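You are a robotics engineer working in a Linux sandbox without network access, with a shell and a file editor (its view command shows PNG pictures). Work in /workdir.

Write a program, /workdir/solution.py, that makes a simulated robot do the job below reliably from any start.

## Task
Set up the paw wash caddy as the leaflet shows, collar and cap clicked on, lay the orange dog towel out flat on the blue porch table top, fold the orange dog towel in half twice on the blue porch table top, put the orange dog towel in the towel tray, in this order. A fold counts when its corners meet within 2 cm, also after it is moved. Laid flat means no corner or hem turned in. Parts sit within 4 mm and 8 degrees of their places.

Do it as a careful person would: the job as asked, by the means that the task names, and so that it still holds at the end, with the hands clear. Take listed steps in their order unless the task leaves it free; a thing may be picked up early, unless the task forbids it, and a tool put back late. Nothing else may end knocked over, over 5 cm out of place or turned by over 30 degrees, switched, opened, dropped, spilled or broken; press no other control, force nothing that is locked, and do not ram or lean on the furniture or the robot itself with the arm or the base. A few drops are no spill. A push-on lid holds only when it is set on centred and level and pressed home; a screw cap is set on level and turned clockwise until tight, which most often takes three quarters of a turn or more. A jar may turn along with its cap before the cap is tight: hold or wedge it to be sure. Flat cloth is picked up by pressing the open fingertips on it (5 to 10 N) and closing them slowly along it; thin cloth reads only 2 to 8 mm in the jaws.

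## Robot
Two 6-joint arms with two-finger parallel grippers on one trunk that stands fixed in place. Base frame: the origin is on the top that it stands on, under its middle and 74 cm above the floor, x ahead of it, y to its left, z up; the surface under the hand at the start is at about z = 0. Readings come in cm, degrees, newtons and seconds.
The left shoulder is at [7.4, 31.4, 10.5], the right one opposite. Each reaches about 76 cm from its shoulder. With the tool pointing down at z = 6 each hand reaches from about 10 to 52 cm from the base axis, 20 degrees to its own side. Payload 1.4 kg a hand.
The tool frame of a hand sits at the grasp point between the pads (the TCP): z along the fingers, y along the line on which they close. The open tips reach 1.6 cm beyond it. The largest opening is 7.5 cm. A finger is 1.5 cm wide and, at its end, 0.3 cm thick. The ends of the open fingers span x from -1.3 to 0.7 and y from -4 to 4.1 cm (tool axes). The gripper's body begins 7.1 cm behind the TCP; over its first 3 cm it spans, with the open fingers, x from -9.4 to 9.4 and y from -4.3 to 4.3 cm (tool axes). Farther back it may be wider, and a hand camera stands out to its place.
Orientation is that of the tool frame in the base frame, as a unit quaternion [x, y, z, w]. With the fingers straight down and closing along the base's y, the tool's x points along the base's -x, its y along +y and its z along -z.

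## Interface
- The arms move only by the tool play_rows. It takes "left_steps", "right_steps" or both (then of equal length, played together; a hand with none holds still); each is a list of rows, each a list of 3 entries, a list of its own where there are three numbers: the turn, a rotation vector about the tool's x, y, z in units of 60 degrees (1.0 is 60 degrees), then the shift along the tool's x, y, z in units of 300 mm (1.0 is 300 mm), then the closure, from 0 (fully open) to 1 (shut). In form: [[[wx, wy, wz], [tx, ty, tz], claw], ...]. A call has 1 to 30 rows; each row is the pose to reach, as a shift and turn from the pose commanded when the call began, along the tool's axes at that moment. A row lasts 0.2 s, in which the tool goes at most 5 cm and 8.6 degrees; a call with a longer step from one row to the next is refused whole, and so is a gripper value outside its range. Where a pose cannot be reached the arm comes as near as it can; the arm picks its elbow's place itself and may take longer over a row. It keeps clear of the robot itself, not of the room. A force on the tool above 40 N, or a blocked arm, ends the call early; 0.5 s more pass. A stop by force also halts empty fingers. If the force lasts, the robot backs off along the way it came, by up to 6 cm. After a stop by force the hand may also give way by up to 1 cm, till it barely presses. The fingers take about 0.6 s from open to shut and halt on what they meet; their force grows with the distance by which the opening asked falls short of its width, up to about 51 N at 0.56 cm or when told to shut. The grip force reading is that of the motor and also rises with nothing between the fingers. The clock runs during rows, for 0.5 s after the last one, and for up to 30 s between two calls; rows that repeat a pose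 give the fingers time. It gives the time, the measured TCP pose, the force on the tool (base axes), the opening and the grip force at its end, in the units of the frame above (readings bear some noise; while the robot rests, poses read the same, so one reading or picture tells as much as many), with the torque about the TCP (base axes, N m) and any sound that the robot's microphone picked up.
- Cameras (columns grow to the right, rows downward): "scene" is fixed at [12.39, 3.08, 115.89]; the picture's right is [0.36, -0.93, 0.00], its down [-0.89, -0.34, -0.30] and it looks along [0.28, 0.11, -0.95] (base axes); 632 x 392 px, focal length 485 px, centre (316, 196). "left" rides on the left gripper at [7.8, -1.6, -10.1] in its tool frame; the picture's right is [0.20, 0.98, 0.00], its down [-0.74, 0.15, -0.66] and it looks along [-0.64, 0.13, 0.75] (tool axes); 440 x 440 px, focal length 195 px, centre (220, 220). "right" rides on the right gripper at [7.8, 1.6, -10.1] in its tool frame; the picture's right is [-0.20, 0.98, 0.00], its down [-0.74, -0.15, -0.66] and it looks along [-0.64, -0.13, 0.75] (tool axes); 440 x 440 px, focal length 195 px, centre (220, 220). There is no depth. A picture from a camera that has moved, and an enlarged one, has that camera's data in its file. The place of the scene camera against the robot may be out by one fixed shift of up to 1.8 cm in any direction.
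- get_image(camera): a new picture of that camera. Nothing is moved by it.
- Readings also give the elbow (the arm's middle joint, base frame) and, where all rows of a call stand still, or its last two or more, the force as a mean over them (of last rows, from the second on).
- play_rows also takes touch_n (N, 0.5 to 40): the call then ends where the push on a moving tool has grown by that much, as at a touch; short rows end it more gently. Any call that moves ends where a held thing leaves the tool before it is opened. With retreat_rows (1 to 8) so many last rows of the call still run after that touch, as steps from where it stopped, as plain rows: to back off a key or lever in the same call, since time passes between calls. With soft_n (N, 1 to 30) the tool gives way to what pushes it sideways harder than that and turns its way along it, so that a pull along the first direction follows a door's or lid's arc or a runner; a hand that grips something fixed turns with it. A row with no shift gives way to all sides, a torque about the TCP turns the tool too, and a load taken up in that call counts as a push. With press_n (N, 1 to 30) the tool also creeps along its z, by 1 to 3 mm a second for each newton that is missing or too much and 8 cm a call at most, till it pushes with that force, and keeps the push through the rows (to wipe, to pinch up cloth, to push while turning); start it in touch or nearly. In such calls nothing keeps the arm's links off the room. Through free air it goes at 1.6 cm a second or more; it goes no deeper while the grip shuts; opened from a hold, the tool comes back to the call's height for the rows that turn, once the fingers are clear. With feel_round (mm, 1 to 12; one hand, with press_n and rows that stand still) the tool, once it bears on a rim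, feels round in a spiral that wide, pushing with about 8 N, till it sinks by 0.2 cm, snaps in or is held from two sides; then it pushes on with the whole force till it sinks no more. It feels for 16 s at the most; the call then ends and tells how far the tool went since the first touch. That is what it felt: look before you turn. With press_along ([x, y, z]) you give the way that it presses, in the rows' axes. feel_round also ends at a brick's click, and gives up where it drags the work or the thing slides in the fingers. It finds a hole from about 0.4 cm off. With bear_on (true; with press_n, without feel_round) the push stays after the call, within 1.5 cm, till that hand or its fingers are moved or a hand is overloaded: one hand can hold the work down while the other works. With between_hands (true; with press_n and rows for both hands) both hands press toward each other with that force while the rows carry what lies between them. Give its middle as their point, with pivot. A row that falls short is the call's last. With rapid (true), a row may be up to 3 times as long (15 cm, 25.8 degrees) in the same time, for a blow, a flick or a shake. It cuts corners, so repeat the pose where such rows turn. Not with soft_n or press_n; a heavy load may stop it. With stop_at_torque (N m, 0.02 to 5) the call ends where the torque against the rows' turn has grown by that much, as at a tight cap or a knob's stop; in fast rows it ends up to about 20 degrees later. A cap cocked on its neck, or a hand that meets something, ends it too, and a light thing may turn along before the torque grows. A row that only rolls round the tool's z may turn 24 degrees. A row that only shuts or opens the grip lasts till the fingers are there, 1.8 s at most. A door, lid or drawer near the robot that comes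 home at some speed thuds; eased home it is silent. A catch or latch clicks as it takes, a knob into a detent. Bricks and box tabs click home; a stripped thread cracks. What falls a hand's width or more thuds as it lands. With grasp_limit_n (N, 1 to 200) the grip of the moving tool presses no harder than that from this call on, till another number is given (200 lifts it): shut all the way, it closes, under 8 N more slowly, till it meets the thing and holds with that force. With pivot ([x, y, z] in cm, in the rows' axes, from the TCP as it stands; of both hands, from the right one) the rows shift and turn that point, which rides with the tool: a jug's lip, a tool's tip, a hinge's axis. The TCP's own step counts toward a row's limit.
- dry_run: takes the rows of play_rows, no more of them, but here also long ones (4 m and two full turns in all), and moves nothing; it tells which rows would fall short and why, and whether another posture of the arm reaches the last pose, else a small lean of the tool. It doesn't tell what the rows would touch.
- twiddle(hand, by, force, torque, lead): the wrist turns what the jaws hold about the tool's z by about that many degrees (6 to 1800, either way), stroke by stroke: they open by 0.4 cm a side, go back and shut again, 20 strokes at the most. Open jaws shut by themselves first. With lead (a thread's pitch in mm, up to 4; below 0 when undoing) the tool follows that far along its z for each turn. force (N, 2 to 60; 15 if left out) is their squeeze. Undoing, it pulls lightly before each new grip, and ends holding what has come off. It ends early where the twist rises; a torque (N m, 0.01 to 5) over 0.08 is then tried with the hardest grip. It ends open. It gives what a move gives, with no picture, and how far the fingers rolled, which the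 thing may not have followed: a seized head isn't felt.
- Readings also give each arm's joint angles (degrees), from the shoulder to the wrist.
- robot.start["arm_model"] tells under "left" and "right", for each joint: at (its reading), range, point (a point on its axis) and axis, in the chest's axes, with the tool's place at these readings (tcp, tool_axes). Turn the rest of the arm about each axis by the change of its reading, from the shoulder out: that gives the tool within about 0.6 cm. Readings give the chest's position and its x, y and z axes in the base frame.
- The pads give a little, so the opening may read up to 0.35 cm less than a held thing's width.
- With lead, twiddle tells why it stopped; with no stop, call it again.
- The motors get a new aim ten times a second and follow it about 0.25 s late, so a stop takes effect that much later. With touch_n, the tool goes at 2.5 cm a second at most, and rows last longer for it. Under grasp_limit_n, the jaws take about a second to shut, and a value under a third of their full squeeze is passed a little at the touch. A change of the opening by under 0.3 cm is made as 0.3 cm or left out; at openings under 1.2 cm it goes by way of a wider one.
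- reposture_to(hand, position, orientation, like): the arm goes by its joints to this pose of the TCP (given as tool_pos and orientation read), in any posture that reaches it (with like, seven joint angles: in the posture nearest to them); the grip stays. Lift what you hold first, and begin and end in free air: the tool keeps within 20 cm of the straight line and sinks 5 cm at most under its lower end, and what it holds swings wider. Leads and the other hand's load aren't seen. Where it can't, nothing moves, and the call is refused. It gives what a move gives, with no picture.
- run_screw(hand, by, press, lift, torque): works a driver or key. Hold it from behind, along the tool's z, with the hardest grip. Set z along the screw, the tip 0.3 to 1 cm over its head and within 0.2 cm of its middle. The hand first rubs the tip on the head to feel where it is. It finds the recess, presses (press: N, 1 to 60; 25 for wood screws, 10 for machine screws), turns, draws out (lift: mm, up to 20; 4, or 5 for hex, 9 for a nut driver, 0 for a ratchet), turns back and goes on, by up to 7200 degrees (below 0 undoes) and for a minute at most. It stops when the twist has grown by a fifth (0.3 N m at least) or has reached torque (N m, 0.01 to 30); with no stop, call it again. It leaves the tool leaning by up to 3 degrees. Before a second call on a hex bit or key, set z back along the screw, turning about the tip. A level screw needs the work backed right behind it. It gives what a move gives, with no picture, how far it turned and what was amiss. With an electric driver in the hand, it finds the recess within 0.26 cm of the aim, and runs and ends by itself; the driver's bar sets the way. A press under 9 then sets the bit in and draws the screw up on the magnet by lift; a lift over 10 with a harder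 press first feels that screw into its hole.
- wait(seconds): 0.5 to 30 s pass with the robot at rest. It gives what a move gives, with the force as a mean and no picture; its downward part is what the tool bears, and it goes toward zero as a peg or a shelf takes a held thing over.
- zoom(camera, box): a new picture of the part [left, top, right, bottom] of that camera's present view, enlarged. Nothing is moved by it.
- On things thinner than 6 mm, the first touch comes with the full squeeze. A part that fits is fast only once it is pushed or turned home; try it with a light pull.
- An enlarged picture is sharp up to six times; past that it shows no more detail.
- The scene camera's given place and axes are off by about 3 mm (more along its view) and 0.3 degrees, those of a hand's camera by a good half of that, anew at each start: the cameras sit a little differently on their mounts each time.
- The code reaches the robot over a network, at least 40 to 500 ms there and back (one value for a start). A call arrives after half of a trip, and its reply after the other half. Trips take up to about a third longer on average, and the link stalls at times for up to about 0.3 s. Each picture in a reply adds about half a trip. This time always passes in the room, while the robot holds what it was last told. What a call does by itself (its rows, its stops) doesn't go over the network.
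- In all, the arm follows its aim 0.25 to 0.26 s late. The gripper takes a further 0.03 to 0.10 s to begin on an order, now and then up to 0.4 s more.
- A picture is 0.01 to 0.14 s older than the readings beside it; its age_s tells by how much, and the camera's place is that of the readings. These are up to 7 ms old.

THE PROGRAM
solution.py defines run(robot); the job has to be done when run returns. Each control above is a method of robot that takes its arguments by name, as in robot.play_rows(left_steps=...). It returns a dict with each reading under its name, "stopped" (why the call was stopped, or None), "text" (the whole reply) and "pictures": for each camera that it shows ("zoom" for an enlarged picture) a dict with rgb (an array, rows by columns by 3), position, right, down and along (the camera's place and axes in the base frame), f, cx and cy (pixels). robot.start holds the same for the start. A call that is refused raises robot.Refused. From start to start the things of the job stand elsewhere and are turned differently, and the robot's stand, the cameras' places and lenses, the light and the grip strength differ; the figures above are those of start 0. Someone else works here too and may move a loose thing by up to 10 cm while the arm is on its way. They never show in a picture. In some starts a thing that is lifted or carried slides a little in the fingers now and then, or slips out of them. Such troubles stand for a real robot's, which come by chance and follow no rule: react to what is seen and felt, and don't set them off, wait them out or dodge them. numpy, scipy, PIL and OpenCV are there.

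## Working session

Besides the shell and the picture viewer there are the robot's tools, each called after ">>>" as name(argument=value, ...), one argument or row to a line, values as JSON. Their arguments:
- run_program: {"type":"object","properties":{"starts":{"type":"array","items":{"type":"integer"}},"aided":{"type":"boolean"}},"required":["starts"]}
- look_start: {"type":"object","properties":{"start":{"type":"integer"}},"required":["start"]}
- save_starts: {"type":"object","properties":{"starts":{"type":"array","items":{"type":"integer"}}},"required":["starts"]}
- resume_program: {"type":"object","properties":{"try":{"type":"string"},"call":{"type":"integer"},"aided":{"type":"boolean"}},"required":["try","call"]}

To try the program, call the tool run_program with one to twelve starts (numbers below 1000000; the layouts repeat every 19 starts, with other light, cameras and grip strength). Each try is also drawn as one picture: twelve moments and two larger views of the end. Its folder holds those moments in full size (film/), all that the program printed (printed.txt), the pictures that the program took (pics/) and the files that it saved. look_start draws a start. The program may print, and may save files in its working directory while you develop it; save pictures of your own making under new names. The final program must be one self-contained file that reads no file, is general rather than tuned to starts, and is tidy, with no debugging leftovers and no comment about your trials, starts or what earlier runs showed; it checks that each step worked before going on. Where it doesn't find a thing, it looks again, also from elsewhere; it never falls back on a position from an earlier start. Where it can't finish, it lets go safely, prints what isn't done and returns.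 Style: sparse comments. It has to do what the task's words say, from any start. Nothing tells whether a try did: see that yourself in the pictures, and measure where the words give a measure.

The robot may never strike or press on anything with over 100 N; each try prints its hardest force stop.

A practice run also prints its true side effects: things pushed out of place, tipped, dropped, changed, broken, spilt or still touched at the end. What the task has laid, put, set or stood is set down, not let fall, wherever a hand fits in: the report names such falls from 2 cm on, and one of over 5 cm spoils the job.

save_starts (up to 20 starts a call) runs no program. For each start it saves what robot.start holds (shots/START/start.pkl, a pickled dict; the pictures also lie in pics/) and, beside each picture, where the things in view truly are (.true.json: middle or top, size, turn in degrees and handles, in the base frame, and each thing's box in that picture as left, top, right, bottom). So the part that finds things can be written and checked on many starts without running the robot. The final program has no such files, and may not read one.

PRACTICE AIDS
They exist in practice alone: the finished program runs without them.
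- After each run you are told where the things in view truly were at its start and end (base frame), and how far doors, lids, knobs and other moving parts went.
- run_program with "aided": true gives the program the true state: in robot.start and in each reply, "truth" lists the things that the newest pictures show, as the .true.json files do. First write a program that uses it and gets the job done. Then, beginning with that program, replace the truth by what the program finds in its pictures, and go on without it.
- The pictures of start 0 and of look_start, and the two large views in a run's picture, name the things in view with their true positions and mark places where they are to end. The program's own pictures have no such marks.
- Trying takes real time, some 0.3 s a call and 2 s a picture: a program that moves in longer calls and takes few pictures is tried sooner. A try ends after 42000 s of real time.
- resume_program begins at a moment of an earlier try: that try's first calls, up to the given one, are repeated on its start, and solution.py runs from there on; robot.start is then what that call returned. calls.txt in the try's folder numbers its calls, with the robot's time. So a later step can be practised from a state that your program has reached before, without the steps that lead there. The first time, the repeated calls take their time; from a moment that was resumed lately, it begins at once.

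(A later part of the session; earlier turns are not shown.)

```bash
cd /workdir; cat src/r_fold.py
```

```text
# How far from the hem and from the side the cloth is pinned, the slant to the hem, the opening, the hand's tilt,
# the push, and the least that the cloth reads in the jaws.
Scoop = collections.namedtuple('Scoop', 'depth inset slant span tilt force least')
SCOOPS = {1: Scoop(2.85, 3.4, 0, 4.1, 8, 12, 0.2), 2: Scoop(3.3, 4.6, 0, 4.5, 8, 6, 0.33), 4: Scoop(5.7, 0, 33, 6.85, 13, 10, 0.75)}
# The free fingertip's way, as distance beyond the hem and added tilt. At a single hem it rises, so that the hem climbs it.
STROKES = {1: [(0.75, 1), (0.3, 1), (-0.05, -6), (-0.05, -14), (-0.4, -22), (-0.75, -24), (-1.1, -22), (-9, -16), (-9, -8)],
           2: [(0.7, 2), (0.15, 4), (-0.4, 6), (-0.9, 8), (-1.4, 10), (-1.95, 12), (-2.5, 14), (-9, 16), (-9, 16)],
           4: [(0.7, 1), (0.0, 2), (-0.7, 3), (-1.4, 4), (-2.1, 6), (-2.8, 8), (-3.5, 10), (-4.2, 10), (-9, 10), (-9, 10)]}
# Later moves shift the layers against each other, so each fold is laid a little off. First fold, left and right:
# how far the hands go to the right and ahead, and how far ahead the upper corners are to lie. Second fold: back and to the right.
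SHIFT, SKEW, LEAD = (0.8, 0.6), (0.5, 0.9), (0.7, -0.1)
OVER = (0.7, 0.6)
TAUT, STUB = 0.2, 1.5
BACK, END_Y, TRAY_TILT, TRAIL = 30, 2, 14, 28
# How far from the tray's middle the towel is laid, to leave its corners in view.
ROOM = (1.0, 1.4)
# The hands' ways in the folds and into the tray, as distance from their end and height.
HAUL, DOWN = (6, 11.5), [(11.5, 11.8), (7, 8.8), (4, 5.8), (2, 3.8), (0, 1.1)]
RISE, FALL = [(33, 7.9), (26, 14.4), (18, 17.4), (12, 14.9)], [(7, 11.2), (3, 7.2), (1, 4.4)]
INTO_TRAY = [(18, 22), (16, 19), (10.5, 15.5), (5, 10), (1.5, 5.5), (0, 2.6)]
# How near the corners have to meet, and the error of measuring that. By the number of layers, how far a hem may lie within the outline.
MEET, DOUBT, LEDGE = 2.0, 0.1, {2: 6.0, 4: 7.0}
# Views of a stack of corners: heading against its diagonal, slope and distance.
ALL_ROUND = [(0, 55, 16)] + [(a, 33, 14) for a in np.linspace(-90, 90, 9)]
TRAY_AREA = grid((20, 56), (-48, -24), 6, 2.0)


class Folder(Spreader):
    """Folds the flat towel, near hem onto far hem and left end onto right end, and puts it away."""

    def __init__(self, robot):
        super().__init__(robot)
        self.skew = list(SKEW)

    def sight_corner(self, arm, guess, a, b, layers, slack=2.5):
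        """The corner whose hems run along about a and b, as a camera has it, or None."""
        size = vec(-8 - slack, 8 + slack)
        sheet = Sheet(guess[0] + size, guess[1] + size)
        sheet.red = ((sheet.X - guess) @ a > 0) & ((sheet.X - guess) @ b > 0)
        e = self.cloth_view(arm, guess + 2 * (a + b), 4 + slack)
        rim = sheet.add(e, layers).rim[sheet.sure]
        rim = rim[np.linalg.norm(rim - guess, axis=1) < slack]
        seen = sheet.corner(rim[np.argmin(rim @ (a + b))], a, b) if len(rim) else None
        dbg('corner', arm and arm.side, guess[:2], None if seen is None else (seen - guess)[:2], 'tip', arm and self.tip(arm))  #DBG
        dbg_corner(e.view, sheet, seen, 0.3 * layers, arm)  #DBG
        return seen

    def refine(self, arm, guess, *how):
        seen = self.sight_corner(arm, guess, *how)
        return guess if seen is None else seen

    def take_hem(self, corners, inward, along, layers):
        """Scoops up a hem beside its corners. Gives how the hands are turned, the points held and the corners as seen."""
        depth, inset, slant, span, tilt, force, least = SCOOPS[layers]
        ways = {arm: inward * np.cos(np.radians(slant)) + along[arm] * np.sin(np.radians(slant)) for arm in corners}
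        turns, corners = {}, dict(corners)
        for arm, c in corners.items():
            options = self.stances(arm, c + inset * along[arm] + (depth - span / 2) * ways[arm], -ways[arm], tilt, 0 if slant else 20)
            if not options:
                raise Failed(f'the {arm.side} hand cannot reach the hem')
            turns[arm] = options[0][1]

        def grasps():
            return {arm: (c + depth * ways[arm] + inset * along[arm], turns[arm], -ways[arm]) for arm, c in corners.items()}

        self.hover(grasps(), span)
        self.poise(grasps(), span, 2.5 if layers == 1 else 7)
        for arm, c in corners.items():
            for camera in (arm, None):
                seen = self.sight_corner(camera, c, inward, along[arm], layers)
                if seen is not None:
                    corners[arm] = seen if layers < 4 else (seen + c) / 2
                    break
            else:
                raise Failed('the corner of the towel is not where it was')
        self.poise(grasps(), span, 1.5 + layers * LAYER)
        held = self.pin(grasps(), span, force, 0.3 * layers)
        dbg('holds', *[np.array([inward, along[arm]]) @ (p - corners[arm]) for arm, p in held.items()]); dbg('held at', *held.values())  #DBG
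        strokes = {arm: np.array([(span, 0)] + [(np.clip((p - corners[arm]) @ ways[arm] + d, 0, span), more) for d, more in STROKES[layers]])
                   for arm, p in held.items()}
        self.sweep(grasps(), strokes, 0.3 * layers)
        if min(arm.opening for arm in corners) < least:
            self.let_go({arm: -way for arm, way in ways.items()}, span)
            raise Failed('the fingers missed the hem')
        self.snap('shut', corners)  #DBG
        dbg_state(self, 'shut', False)  #DBG
        return turns, held, corners

    def drop_hem(self, arms, way, layers):
        """Lets a held hem fall that way; the fingers leave the cloth before the hand moves aside."""
        span, turns = min(OPEN, SCOOPS[layers].span + 0.6), {arm: arm.pose()[:3, :3] for arm in arms}
        self.snap('down', arms)  #DBG
        dbg_state(self, 'down', False)  #DBG
        self.play({arm: [arm.aim] * 2 for arm in arms}, {arm: 1 - (0.8 + 0.4 * layers) / OPEN for arm in arms})
        dbg('release tilt', *[np.degrees(np.arcsin(-R[:, 2] @ way)) for R in turns.values()])  #DBG
        if min(-R[:, 2] @ way for R in turns.values()) > 0.55:
            self.lead_through({arm: [self.tip(arm) + d * way + z * UP for d, z in ((1.5, 0.3), (span, 1.0))] for arm in arms}, turns, 1.0)
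        else:
            self.glide({arm: [self.leaning(arm, self.tip(arm) + d * way + z * UP, turns[arm]) for d, z in ((0.3, 0.7), (span / 2, 1.5))]
                        for arm in arms}, 0.8, span * vec(0.5, 0.7, 0.85, 1))
        self.lead_through({arm: [self.tip(arm) + z * UP for z in (3, 8)] for arm in arms}, turns, 2.0)

    def place_tips(self, goals, turns, speed=1.0):
        """Brings the tips to these points and makes up for what they fall short."""
        aims = dict(goals)
        for attempt in range(2):
            self.lead_through({arm: [p] for arm, p in aims.items()}, turns, speed)
            off = {arm: goals[arm] - self.tip(arm) for arm in goals}
            dbg('placed', *off.values())  #DBG
            if max(np.linalg.norm(d[:2]) for d in off.values()) < 0.3:
                break
            aims = {arm: aims[arm] + 0.6 * np.clip(off[arm], -1, 1) for arm in goals}

    @staticmethod
    def axes(C):
        """The ways from the near side to the far one, and from the right end to the left one."""
        v = unit(C[0] + C[1] - C[2] - C[3])
        return np.cross(v, UP), v

    def fold_across(self, C):
        """Lifts the near hem till the far one has slid within easy reach, and lays it on that."""
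        left, right = self.arms
        u, v = self.axes(C)
        along = {arm: -arm.out * v for arm in self.arms}
        turns, held, near = self.take_hem({left: C[0], right: C[3]}, u, along, 1)
        insets = {arm: (held[arm] - near[arm]) @ along[arm] for arm in self.arms}
        half = (np.linalg.norm(C[0] - C[3]) - sum(insets.values())) / 2 + TAUT
        middle = (self.tip(left) + self.tip(right)) / 2 * [1, 1, 0]
        anchor = self.home - HAUL[0] * ALONG
        self.lead_through({arm: [c + arm.out * half * v for c in (middle + 3 * UP, anchor + HAUL[1] * UP)] for arm in self.arms}, turns, 2.0)
        far = {arm: anchor + 19 * u + arm.out * LONG / 2 * v for arm in self.arms}

        def look(slack):
            for arm in self.arms:
                far[arm] = self.refine(arm, far[arm], -u, along[arm], 1, slack)

        def route(steps):
            return {arm: [far[arm] + (skew - STUB - d) * u + insets[arm] * along[arm]
                          + (h + skew * d / 24) * UP - shift * (1 - d / 24) * v for d, h in steps]
                    for arm, skew, shift in zip(self.arms, self.skew, SHIFT)}

        look(6.0)
        self.lead_through(route(DOWN[:2]), turns, 1.5)
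        look(2.5)
        turns = {arm: about(v, SCOOPS[1].tilt + 10) @ turns[arm] for arm in self.arms}
        self.lead_through(route(DOWN[2:-1]), turns, 1.5)
        look(1.5)
        self.snap('mid', self.arms)  #DBG
        self.place_tips({arm: p[0] for arm, p in route(DOWN[-1:]).items()}, turns)
        self.drop_hem(self.arms, u, 1)

    def fold_along(self, C):
        """Draws the strip to the left till the left hand reaches its right end, and lays the left end on that."""
        arm = self.left
        u, v = self.axes(C)
        turns, held, _ = self.take_hem({arm: C[1] + 0.7 * v}, -v, {arm: -u}, 2)
        a, b = (C[1] - held[arm]) @ v, (C[1] - held[arm]) @ u
        start, slide = self.tip(arm) * [1, 1, 0], max(2.5, END_Y - C[2, 1])
        inward = min(0.0, self.outline('caddy')[:, 0].min() - 4.5 - C[1, 0]) * ALONG
        self.lead_through({arm: [start + 2 * v + 2 * UP, start + slide * v + inward + 3 * UP]}, turns, 2.0)
        guess = C[2] + slide * v
        end = self.sight_corner(None, guess, v, -u, 2, 6) if self.in_plain_view(guess + grid((-6, 2), (-2, 6), 2)) else None
        if end is None:
            self.look_down_on(self.right, guess)
            end = self.sight_corner(self.right, guess, v, -u, 2, 6)
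            self.park([self.right], TOWEL_AREA)
        if end is None:
            raise Failed('the end of the towel is not where it was')
        dbg_state(self, 'drag', False)  #DBG
        line = (self.tip(arm) - end + b * u) * [1, 1, 0]
        dbg('a', a, 'a_eff', LONG - np.linalg.norm(line), 'b', b, arm.opening)  #DBG
        turns = {arm: about(UP, heading(line) - heading(v)) @ turns[arm]}
        u, v = np.cross(unit(line), UP), unit(line)

        def route(steps):
            return {arm: [end + (a + d - OVER[1]) * v - (b + OVER[0]) * u + h * UP for d, h in steps]}

        self.lead_through(route(RISE), turns, 2.0)
        end = (end + self.refine(arm, end, v, -u, 2)) / 2
        turns = {arm: about(u, SCOOPS[2].tilt + BACK) @ turns[arm]}
        self.lead_through(route(RISE[-1:] + FALL[:2]), turns, 1.5)
        dbg('third', self.refine(arm, end, v, -u, 2, 1.5), end)  #DBG
        self.lead_through(route(FALL[2:]), turns, 1.5)
        self.place_tips({arm: route([(0, 1.9)])[arm][0]}, turns)
        self.drop_hem([arm], -v, 2)

    def find_tray(self):
        if self.moved('tray'):
            self.fence_tray()
        return self.place('tray')

    def stow(self, C):
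        """Takes the folded towel by its four corners, turns it a quarter and lays it down into the tray."""
        arm, tray = self.right, self.find_tray()
        u, v = self.axes(C)
        turns, held, _ = self.take_hem({arm: C[2] - 0.2 * v}, v, {arm: -u}, 4)
        p, R = self.tip(arm) * [1, 1, 0], turns[arm]
        swing = wrap(heading(tray[:3, 0] * np.sign(tray[0, 0])) - heading(v))
        S, trail, way = about(UP, swing), about(UP, TRAIL) @ v, about(UP, SCOOPS[4].slant) @ v
        goal = tray[:3, 3] * [1, 1, 0] + S @ (held[arm] - C[2] + (ROOM[1] - LONG / 4) * v + (SHORT / 4 - ROOM[0]) * u)
        here, there = p + 8 * trail + 25 * UP, goal + INTO_TRAY[0][0] * S @ trail + 25 * UP
        self.lead_through({arm: [p + 5 * UP, p + 2 * trail + 13 * UP, here]}, turns, 1.5)
        dbg_state(self, 'hang', False); dbg('opening', arm.opening)  #DBG
        self.carry({arm: [self.leaning(arm, here + t * (there - here), about(UP, t * swing) @ R) for t in (0.25, 0.5, 0.75, 1)]}, 2.0)
        self.lead_through({arm: [goal + d * S @ trail + h * UP for d, h in INTO_TRAY]},
                          {arm: S @ about(square_to(way), TRAY_TILT) @ R}, 1.2)
        dbg('opening', arm.opening)  #DBG
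        self.drop_hem([arm], -S @ way, 4)

    def sight_stack(self, arm, C, k, layers, floor=0.0):
        """The cloth's own corners that lie by corner k of its outline C, as far as they show from all round."""
        c, inward = C[k] + (floor + 0.1 + layers * LAYER / 2) * UP, heading(unit(C[k - 1] - C[k]) + unit(C[k - 3] - C[k]))
        views = []
        for yaw, slope, far in [(arm.bearing(c) - inward, 85, 20)] + ALL_ROUND:
            q = self.close_view(arm, c, inward + yaw, slope, far, ['towel'])
            if q is not None:
                self.travel(arm, q, 0, ignore=['towel'] if views else [])
                views.append(self.look(arm, c, 6))
        self.look_down_on(arm, c)
        dbg_round(self, arm, views, c, inward, 'tray' if floor else 'quarter' if layers == 4 else 'half_' + arm.side)  #DBG
        if len(views) < 2:
            raise Failed('the corners of the towel lie out of sight')
        return find_corners(views, c, inward, layers)

    def check_fold(self, layers, leeway):
        """Makes sure that the corners meet. Gives the outline's corners, the open ones set amid the cloth's own."""
        sheet = self.see_towel(layers)
        dbg_state(self, {2: 'half', 4: 'quarter'}[layers]); dbg_keep(self, {2: 'half', 4: 'quarter'}[layers])  #DBG
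        if not sheet.is_folded(LONG * 2 / layers, SHORT / 2) or sheet.ledge() > LEDGE[layers]:
            raise Failed('the fold is not straight')
        outline, C = sheet.corners(), sheet.corners()
        for arm, k, least in {2: [(self.left, 1, 2), (self.right, 2, 1)], 4: [(self.right, 2, 3)]}[layers]:
            stack = self.sight_stack(arm, outline, k, layers)
            if layers == len(stack) == 2:
                low, high = stack[np.argsort(stack[:, 2])]
                self.skew[k - 1] -= 0.25 * np.clip((high - low) @ self.axes(outline)[0] - LEAD[k - 1], -1, 1)
            print(f'Fold {layers // 2}: {len(stack)} corners within {breadth(stack):.2f} cm')
            if len(stack) < max(1, least - 2 * leeway) or breadth(stack) > MEET - DOUBT + leeway:
                raise Failed('the corners do not meet')
            C[k] = stack.mean(0) * [1, 1, 0]
            if layers == 2:
                self.park([arm], TOWEL_AREA)
        return C

    def check_tray(self, leeway):
        """Makes sure that the towel lies in the tray with its corners together. Tells if that is beyond doubt."""
        sheet, tray = self.see_towel(4, TRAY_AREA), self.find_tray()
        inside = (np.abs(apply(inv(tray), sheet.rim)[:, :2]) < Tray.half).all(1)
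        dbg('stowed?', inside.mean(), sheet.area, sheet.box()[:, :2].round(1).tolist()); dbg_state(self, 'tray'); dbg_keep(self, 'tray')  #DBG
        if inside.mean() < 0.9 or sheet.area > 1.3 * LONG * SHORT / 4:
            raise Failed('the towel does not lie folded in the tray')
        C = sheet.box() if sheet.corners() is None else sheet.corners()
        stack = self.sight_stack(self.right, C, np.argmin(C @ tray[:3, :2].sum(1) * np.sign(tray[0, 0])), 4, 0.4)
        self.park([self.right], TRAY_AREA)
        print(f'Tray: {len(stack)} corners within {breadth(stack):.2f} cm')
        if len(stack) < 4 - 2 * leeway or breadth(stack) > MEET - 1.4 * DOUBT + leeway:
            raise Failed('the corners do not meet')
        return len(stack) == 4 and breadth(stack) < MEET

    def step(self, move, layers, leeway):
        """Checks a fold and makes the next move; again if that went wrong and the fold is still whole."""
        for attempt in range(4):
            C = self.check_fold(layers, leeway)
            self.done = STEPS[:2 + layers // 2]
            try:
                return move(C)
            except Failed as why:
                print('Folding the towel goes on after this:', why)
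                dbg('FAILED', why)  #DBG
        raise Failed('the folded towel could not be taken')

    def put_towel_away(self):
        """Takes the towel through its steps; where one has not worked, it is laid flat again."""
        self.choose_place()
        for attempt in range(28):
            leeway = np.interp(attempt, [10, 22, 27], [0, DOUBT, 1])
            self.done = STEPS[:1]
            sheet = self.spread()
            self.done = STEPS[:2]
            dbg_state(self, 'flat'); dbg_keep(self, 'flat')  #DBG
            try:
                self.fold_across(sheet.corners())
                self.step(self.fold_along, 2, leeway)
                self.step(self.stow, 4, leeway)
                self.done = STEPS if self.check_tray(leeway) else STEPS[:-1]
                return
            except Failed as why:
                print('Folding the towel begins again after this:', why)
                dbg('FAILED', why)  #DBG
        raise Failed('the towel did not stay folded')
```

```bash
cd /workdir && cat src/p_cloth.py src/h_stack.py; for s in 300 301 302 303 304 305 306 307 308 309 310 311; do stat -c '%y %n' runs/147_start$s/printed.txt; done
```

```text
SPAN = 4.0
TOWEL_AREA = grid((20, 56), (-26, 22), 6, 2.0)


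def middle_of(grasp, z, opening):
    """The middle between the fingertips. grasp: (point, turn, way); one tip is over that point, the other lies that way."""
    p, R, way = grasp
    jaw = R[:, 1] * np.sign(R[:, 1] @ way) * opening
    return vec(p[0], p[1], max(z, -jaw[2])) + jaw / 2


class Draper(Fitter):
    """Moves that handle cloth."""
    dice = np.random.default_rng(0)

    def tip(self, arm):
        T = arm.pose()
        return T[:3, 3] - tip_pose(np.zeros(3), T[:3, :3])[:3, 3]

    def stances(self, arm, p, across, tilt, slack=20):
        """Turns of the hand for a pinch at p whose jaws close along `across`, best first: (rating, R)."""
        out = []
        for off in range(-slack, slack + 1, 10):
            for yaw in heading(across) + off + vec(90, -90):
                for pitch in (0, 8, -8, 16, -16, 24, 32, 38) if abs(wrap(yaw - arm.bearing(p))) < 115 else ():
                    R = about(np.cross(UP, toward(heading(across) + off)), tilt) @ hand_pose(p, yaw, pitch)[:3, :3]
                    q = arm.ik(tip_pose(p * [1, 1, 0], R), margin=8)
                    high = None if q is None else arm.ik(tip_pose(vec(p[0], p[1], 4), R), q, margin=4)
                    if high is not None:
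                        room = self.clear(arm, [q], 4.0, ['towel'])
                        out.append((min(room, 1.5) - 3 * max(0, 0.5 - room) - 0.02 * abs(off) - 0.008 * abs(pitch)
                                    - 0.002 * abs(q[5]), R))
        return sorted(out, key=lambda o: -o[0])

    @staticmethod
    def finger_pose(grasp, z, opening):
        return tip_pose(middle_of(grasp, z, opening), grasp[1])

    def hover(self, grasps, span):
        for arm, (p, R, way) in grasps.items():
            self.travel(arm, arm.ik(self.leaning(arm, vec(p[0], p[1], 9) + way * span / 2, R)), 1 - span / OPEN)

    def poise(self, grasps, span, z):
        self.lead_through({arm: [middle_of(grasp, z, span)] for arm, grasp in grasps.items()},
                          {arm: grasp[1] for arm, grasp in grasps.items()}, 2.0)

    def pin(self, grasps, span, force, top):
        """Presses one fingertip of each hand on the cloth. Gives the points pressed."""
        self.glide({arm: [self.finger_pose(grasp, top - 0.1, span)] for arm, grasp in grasps.items()}, 0.7)
        push = {arm: arm.strain(arm.q, self.tip(arm), -force * UP) for arm in grasps}
        self.play({arm: [arm.aim + t * push[arm] for t in (0.3, 0.6, 1)] for arm in grasps})
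        if max(self.tip(arm)[2] for arm in grasps) > 2.1:
            self.relax(grasps)
            raise Failed('something hard lies under the cloth')
        return {arm: self.tip(arm) - R[:, 1] * np.sign(R[:, 1] @ way) * span / 2 for arm, (_, R, way) in grasps.items()}

    def sweep(self, grasps, strokes, top):
        """Sweeps the free fingertips up to the pressing ones. strokes: rows of opening and of tilt added to the hand's."""
        rows, done = {}, 1
        for arm, (p, R, way) in grasps.items():
            for share in (1, 0.85, 0.7, 0.5, 0):
                q = [arm.ik(self.finger_pose((p, about(square_to(way), share * tilt) @ R, way), top, max(width, 0.5)), arm.q, -3)
                     for width, tilt in strokes[arm]]
                if all(x is not None for x in q):
                    break
            else:
                raise Failed(f'the {arm.side} hand cannot reach the towel')
            dbg('share', share)  #DBG
            rows[arm] = [arm.aim + x - q[0] for x in q + 2 * q[-1:]]
        for lead_in in (0, 3, 3):
            todo = {arm: [*np.linspace(arm.aim, rows[arm][done], lead_in + 2)[1:-1], *rows[arm][done:]] for arm in grasps}
            widths = {arm: np.r_[[strokes[arm][done, 0]] * lead_in, strokes[arm][done:, 0]] for arm in grasps}
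            if 'left the tool' not in (self.play(todo, {arm: 1 - widths[arm] / OPEN for arm in grasps})['stopped'] or ''):
                break
            done = max(1, min(np.sum(strokes[arm][:, 0] > arm.opening) for arm in grasps))
        dbg('shut', *[np.r_[self.tip(a) - grasps[a][0], a.opening, _STATE['reply'][a.side + '_gripper_force']] for a in grasps])  #DBG
        self.relax(grasps, {arm: 1 for arm in grasps})
        dbg('grip', *[a.opening for a in grasps])  #DBG

    def pinch(self, grasps):
        """Picks up a pleat of flat cloth; a hand that misses tries again a little farther in."""
        todo = grasps
        for force, dip in ((8, 8), (13, 4), (13, 12)):
            self.poise(todo, SPAN, 2.5)
            self.pin(todo, SPAN, force, 0.3)
            self.sweep(todo, {arm: np.linspace((SPAN, 0), (0, dip), 9) for arm in todo}, 0.3)
            todo = {arm: (p - 0.7 * way, R, way) for arm, (p, R, way) in todo.items() if arm.opening < 0.22}
            if not todo:
                return
            self.let_go({arm: grasp[2] for arm, grasp in todo.items()}, SPAN, (2.5,))
        self.let_go({arm: grasp[2] for arm, grasp in grasps.items()})
        raise Failed('the fingers missed the towel')

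    def snap(self, name, arms):  #DBG
        for arm in arms:  #DBG
            dbg_img(name + '_' + arm.side, self.look(arm, self.tip(arm), 4.5).rgb)  #DBG

    @staticmethod
    def has_cloth(arm):
        return arm.claw > 0.95 and arm.opening > 0.1

    def carry(self, routes, speed=2.5):
        """Moves the hands through their lists of poses, also on after a layer has slid out of a pinch."""
        first = next(iter(routes))
        holding = [arm for arm in routes if self.has_cloth(arm)]
        for attempt in range(3):
            P = np.array([T[:3, 3] for T in [first.pose()] + routes[first]])
            stopped = self.glide(routes, speed)['stopped']
            if not all(self.has_cloth(arm) for arm in holding):
                raise Failed('the towel slipped out of the fingers')
            if not stopped:
                return
            if 'left the tool' not in stopped:
                break
            far = np.linalg.norm(P - first.pose()[:3, 3], axis=1)
            leg = np.argmin(far[:-1] + far[1:] - np.linalg.norm(np.diff(P, axis=0), axis=1))
            routes = {arm: poses[leg:] for arm, poses in routes.items()}
        raise Failed(f'a hand was stopped: {stopped}')

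    def glide(self, routes, speed, openings=None):
        """Moves the hands together through their lists of poses. openings: of the jaws, row by row."""
        for arm in routes:
            if not arm.synced:
                self.sync(arm)
        paths, last = {arm: [] for arm in routes}, {arm: arm.q for arm in routes}
        for goals in zip(*routes.values()):
            legs = {arm: (arm.pose(last[arm]), T) for arm, T in zip(routes, goals)}
            n = int(max(max(far / speed, angle / 5) for far, angle in (gap(*leg) for leg in legs.values()))) + 1
            for arm, leg in legs.items():
                for t in np.arange(1, n + 1) / n:
                    last[arm] = self.line(arm, [blend(*leg, t)], 99, last[arm])[-1]
                    paths[arm].append(last[arm])
        aims = {arm: [arm.aim] + self.lead(arm, path) for arm, path in paths.items()}
        rows = {arm: [] for arm in routes}
        for k in range(1, len(aims[arm])):
            n = int(max(max(far / 4.8, angle / 8) for far, angle in
                        (gap(arm.chain(q[k - 1])[0], arm.chain(q[k])[0]) for arm, q in aims.items()))) + 1
            for arm, q in aims.items():
                rows[arm] += [q[k - 1] + (q[k] - q[k - 1]) * t / n for t in range(1, n + 1)]
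        if openings is None:
            return self.play(rows)
        return self.play({arm: r + r[-1:] * (len(openings) - len(r)) for arm, r in rows.items()},
                         {arm: 1 - openings / OPEN for arm in rows})

    def lead_through(self, routes, turns, speed=2.5):
        """routes: {arm: points for the tips}; turns: {arm: how the hand is turned, if it can be}."""
        self.carry({arm: [self.leaning(arm, p, turns[arm]) for p in points] for arm, points in routes.items()}, speed)

    def let_go(self, ways, span=SPAN, heights=(3, 9)):
        """Opens each hand by moving only the finger that lies its way from the other, and lifts it."""
        aside = {arm: [self.leaning(arm, self.tip(arm) + way * span / 2, arm.pose()[:3, :3])] for arm, way in ways.items()}
        self.glide(aside, span / 7.9, span * vec(0, 0.3, 0.55, 0.8, 1))
        self.lead_through({arm: [self.tip(arm) + z * UP for z in heights] for arm in ways},
                          {arm: arm.pose()[:3, :3] for arm in ways}, 2.0)

    def withdraw(self, arm):
        """Opens a hand where it is and lifts it."""
        if not arm.synced:
            self.sync(arm)
        if arm.opening < SPAN - 1:
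            self.grip(arm, SPAN)
        if self.tip(arm)[2] < 7:
            self.follow(arm, [self.upward(arm, arm.q, arm.pose()[2, 3] + z) for z in (3, 6, 9)], 2.0)

    def free_hands(self):
        """Lays down what the hands still hold, well within the table, and lifts them."""
        holding = [arm for arm in self.arms if self.has_cloth(arm)]
        for arm in self.arms:
            if arm not in holding:
                self.withdraw(arm)
                if holding:
                    self.park([arm], TOWEL_AREA)
        if not holding:
            return
        x = self.home[0] + (22 if np.mean([self.tip(arm)[0] for arm in holding]) < self.home[0] + 15 else 7)
        paths = {}
        for arm in holding:
            if not arm.synced:
                self.sync(arm)
            goal = vec(x, arm.out * np.clip(arm.out * self.tip(arm)[1], 13 if holding[1:] else 9, 14), 0)
            R = hand_pose(goal, arm.bearing(goal), 15)[:3, :3]
            paths[arm] = self.split(arm, [arm.ik(self.leaning(arm, goal + z * UP, R)) for z in (8, 1.5)], 2.0)
        self.play(paths)
        for arm in holding:
            self.withdraw(arm)

    def cloth_view(self, arm=None, at=None, pad=0.0):
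        """Evidence in which whatever may hide the towel counts as unknown."""
        e = self.evidence(arm, at, pad)
        for name in self.marks if arm is None else ():
            top = self.outline(name)
            cv2.fillConvexPoly(e.free, cv2.convexHull(e.view.project(np.vstack([top, top * [1, 1, 0]])).astype(np.int32)), 0)
        e.free = np.maximum(e.free, cv2.dilate(e.maps['red'] * e.maps['lit'], np.ones((3, 3))) > 0.9)
        e.free[[0, -1]], e.free[:, [0, -1]] = 0, 0
        for name in self.filled:
            e.explain(PARTS[name], self.places[name])
        return e

    def look_into(self, arm, points, weights):
        """Brings the hand's camera to where it shows the most of these points, unless that would add little."""
        options = [(0, None)]
        for p, back in itertools.product(points[::len(points) // 10 + 1], (0, 7)):
            q = self.overhead(arm, p - back * toward(arm.bearing(p)))
            if np.abs(q - arm.q).max() > 5:
                options.append((weights @ plainly(self.cameras[arm.side].at(arm.camera(q)), points, self.hand(arm, q), 1.25 * STEEP), q))
        gain, q = max(options, key=lambda o: o[0])
        if gain > 25:
            self.travel(arm, q)
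        return gain > 25

    def see_towel(self, layers=1, area=TOWEL_AREA):
        """The towel's outline, from the scene camera and, where that can't see it, from the hands."""
        self.free_hands()
        self.park(self.arms, area)
        e = self.cloth_view(None, area, 3)
        sheet = Sheet((10, 66), (-56, 56)).add(e, layers)
        if not sheet.sure.all() or sheet.area < 100:
            sheet.add(self.cloth_view(), layers)
        for arm in self.arms:
            for looks in range(5):
                doubt = ~sheet.plain & (arm.out * sheet.rim[:, 1] > 0)
                if sheet.area < 100 and looks < 2:
                    self.look_down_on(arm, vec(34, (22 - 16 * looks) * arm.out, 0))
                elif not self.look_into(arm, sheet.rim[doubt], 3 - 2 * sheet.sure[doubt]):
                    break
                sheet.add(self.cloth_view(arm), layers)
            if looks:
                self.park([arm], area)
        dbg_sheet(self, sheet, e)  #DBG
        if sheet.area < 100:
            raise Failed('the towel was not found')
        return sheet
PER_CM, HEM = 25, 0.45
ANGLES = np.arange(48) * np.pi / 24


def facing(view, c):
    """The 8 cm round the point c, as a level camera that looks straight at it would show them."""
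    z = unit(c - view.eye)
    x = unit(np.cross(z, UP))
    n = 8 * PER_CM
    new = View(None, frame(view.eye, np.c_[x, np.cross(z, x), z]), PER_CM * np.linalg.norm(c - view.eye), (n / 2, n / 2))
    uv = view.project(view.eye + new.ray(np.dstack(np.meshgrid(range(n), range(n)))))
    new.rgb, new.valid = sample(blurred(view.rgb, 0.25 * view.f / new.f), uv), view.inside(uv, 2)
    return new


def cloth_edges(view):
    """For each of the angles, a map of the thin edges on the cloth that run that way."""
    L = np.log(view.rgb + 10)
    red, rest = L[..., 0], L[..., 1:].mean(2)
    bands = np.dstack([red, 0.5 * rest, 0.7 * (red - rest)])
    gx, gy = (ndimage.gaussian_filter(bands, (0.8, 0.8, 0), order=order) for order in ((0, 1, 0), (1, 0, 0)))
    doubled = ((gx + 1j * gy) ** 2).sum(2)
    size, angle = np.sqrt(np.abs(doubled)) + 1e-6, np.angle(doubled) / 2
    uv, n = np.dstack(np.meshgrid(*[range(len(size))] * 2)), np.dstack([np.cos(angle), np.sin(angle)])
    beside = (sample(size, uv + 2.2 * n) + sample(size, uv - 2.2 * n)) / 2
    crest = size >= np.maximum(sample(size, uv + n), sample(size, uv - n))
    cloth = cv2.dilate(np.float32(ramp(blurred(red - L[..., 1], 1.5), 0.25, 0.45)), np.ones((5, 5)))
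    edge = ramp(size - beside, 0.005, 0.024) * ramp(beside / size, 0.7, 0.55) * crest * cloth * view.valid
    return 2 * [cv2.dilate(np.float32(edge * np.exp(-(4 * wrap(angle + np.pi / 2 - a, np.pi)) ** 2)), np.ones((3, 3)))
                for a in ANGLES[:24]]


def slid(img, d):
    return cv2.warpAffine(img, np.float32([[1, 0, -d[0]], [0, 1, -d[1]]]), img.shape[::-1])


def along_ray(img, angle, near, far):
    """The mean of a map over a piece of the ray that leaves each pixel at this angle."""
    r = int(far + 2)
    y, x = np.mgrid[-r:r + 1, -r:r + 1]
    t, off = x * np.cos(angle) + y * np.sin(angle), y * np.cos(angle) - x * np.sin(angle)
    kernel = ramp(t, near - 0.5, near + 0.5) * ramp(t, far + 0.5, far - 0.5) * ramp(np.abs(off), 1, 0)
    return cv2.filter2D(img, -1, np.float32(kernel / kernel.sum()))


def corner_map(view, c, inward):
    """How much each pixel looks like a corner of the cloth: two hems that end at a short upright edge."""
    edges = cloth_edges(view)
    rays = np.array([along_ray(e, a, 0.07 * PER_CM, 0.5 * PER_CM) for e, a in zip(edges, ANGLES)])
    rays = rays - 1.5 * np.roll(rays, 24, 0)
    up = view.project(c + HEM / 2 * UP) - view.project(c)
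    half = np.linalg.norm(up)
    hems = []
    for side in (45, -45):
        ways = np.array([toward(inward + side + a) + b * UP for a in range(-20, 21, 5) for b in np.linspace(-0.6, 0.6, 11)])
        d = view.project(c + 0.5 * ways) - view.project(c)
        lower = 2 * ramp(unit(c - view.eye) @ toward(inward - side), 0.1, 0.35) * (half > 2.2)
        hems.append(np.max([(slid(rays[k], up) + lower * slid(rays[k], -up)) / (1 + lower)
                            for k in set(np.rint(np.arctan2(d[:, 1], d[:, 0]) / ANGLES[1]).astype(int))], 0, initial=0))
    post = np.minimum(*hems) * (half <= 2.2)
    plumb = round(np.arctan2(-up[1], -up[0]) / ANGLES[1])
    for k in range(plumb - 3, plumb + 4) if half > 2.2 else ():
        short, step = along_ray(edges[k], ANGLES[k], -half / 2, half / 2), 1.8 * half * vec(np.cos(ANGLES[k]), np.sin(ANGLES[k]))
        post = np.maximum(post, along_ray(edges[k], ANGLES[k], 1.2 - half, half - 1.2) - 0.85 * (slid(short, step) + slid(short, -step)))
    score = (((hems[0] + 0.02) ** 0.4 + (hems[1] + 0.02) ** 0.4 + 3 * (post + 0.03) ** 0.4) / 5) ** 2.5
    return np.float32(np.maximum(score - 0.39, 0))


def best_corners(views, maps, shifts, c, step, slack, count):
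    """The points near c that most views take for corners, within slack pixels, and their scores."""
    X = c + np.stack(np.meshgrid(*[np.arange(-3, 3.1, step)] * 2, np.arange(-1.8, 2.2, step)), -1).reshape(-1, 3)
    uv = np.array([view.project(X) + shift for view, shift in zip(views, shifts)])
    votes = np.array([sample(blurred(widened(m ** 1.5, slack), max(1, slack / 2)), at) for m, at in zip(maps, uv)])
    likely = votes.mean(0) >= 0.04 * votes.mean(0).max()
    X, uv, votes = X[likely], uv[:, likely], votes[:, likely]
    found, scores = [], []
    for _ in range(count):
        k = votes.mean(0).argmax()
        found.append(X[k])
        scores.append(votes[:, k].mean() ** (1 / 1.5))
        votes = votes * ramp(np.linalg.norm(uv - uv[:, k, None], axis=2), slack + 2, slack + 6) * (np.linalg.norm(X - X[k], axis=1) > 0.42)
    return np.array(found), np.array(scores)


def widened(img, radius):
    return cv2.dilate(img, cv2.getStructuringElement(cv2.MORPH_ELLIPSE, (2 * round(radius) + 1,) * 2))


def find_corners(views, c, inward, count):
    """Those of the cloth's `count` corners near c that show clearly; the cloth lies toward the heading `inward`."""
    views = [facing(view, c) for view in views]
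    maps = [corner_map(view, c, inward) for view in views]
    shifts, tries = np.zeros((len(views), 2)), grid((-36, 36), (-36, 36), 1)[:, :2]
    prior = (1 + (tries ** 2).sum(1) / 36) ** -0.2
    for slack in (8, 5, 3, 2):
        found, scores = best_corners(views, maps, shifts, c, 0.2 if slack > 3 else 0.12, slack, count)
        shifts = [tries[np.argmax(prior * (scores @ sample(blurred(widened(m, slack / 2), 1.5), view.project(found)[:, None] + tries)))]
                  for view, m in zip(views, maps)]
    found, scores = best_corners(views, maps, shifts, c, 0.1, 2, count)
    dbg('STACK', found.round(2).tolist(), scores, 'breadth', round(breadth(found), 2), 'views', len(views), 'shift', np.abs(shifts).max())  #DBG
    return found[scores > 0.18]


def breadth(points):
    """The greatest level distance between two of these points."""
    return np.linalg.norm(points[:, None, :2] - points[:, :2], axis=2).max(initial=0)
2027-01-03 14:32:10.521266725 +0000 runs/147_start300/printed.txt
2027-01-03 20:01:15.297988381 +0000 runs/147_start301/printed.txt
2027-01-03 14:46:52.673298967 +0000 runs/147_start302/printed.txt
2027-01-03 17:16:38.953627409 +0000 runs/147_start303/printed.txt
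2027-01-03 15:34:40.381994767 +0000 runs/147_start304/printed.txt
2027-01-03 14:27:23.249256226 +0000 runs/147_start305/printed.txt
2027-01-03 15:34:58.149404429 +0000 runs/147_start306/printed.txt
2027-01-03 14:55:33.657318009 +0000 runs/147_start307/printed.txt
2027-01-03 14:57:15.153580623 +0000 runs/147_start308/printed.txt
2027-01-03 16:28:19.157521423 +0000 runs/147_start309/printed.txt
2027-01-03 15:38:00.601411098 +0000 runs/147_start310/printed.txt
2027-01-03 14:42:22.181289081 +0000 runs/147_start311/printed.txt
```

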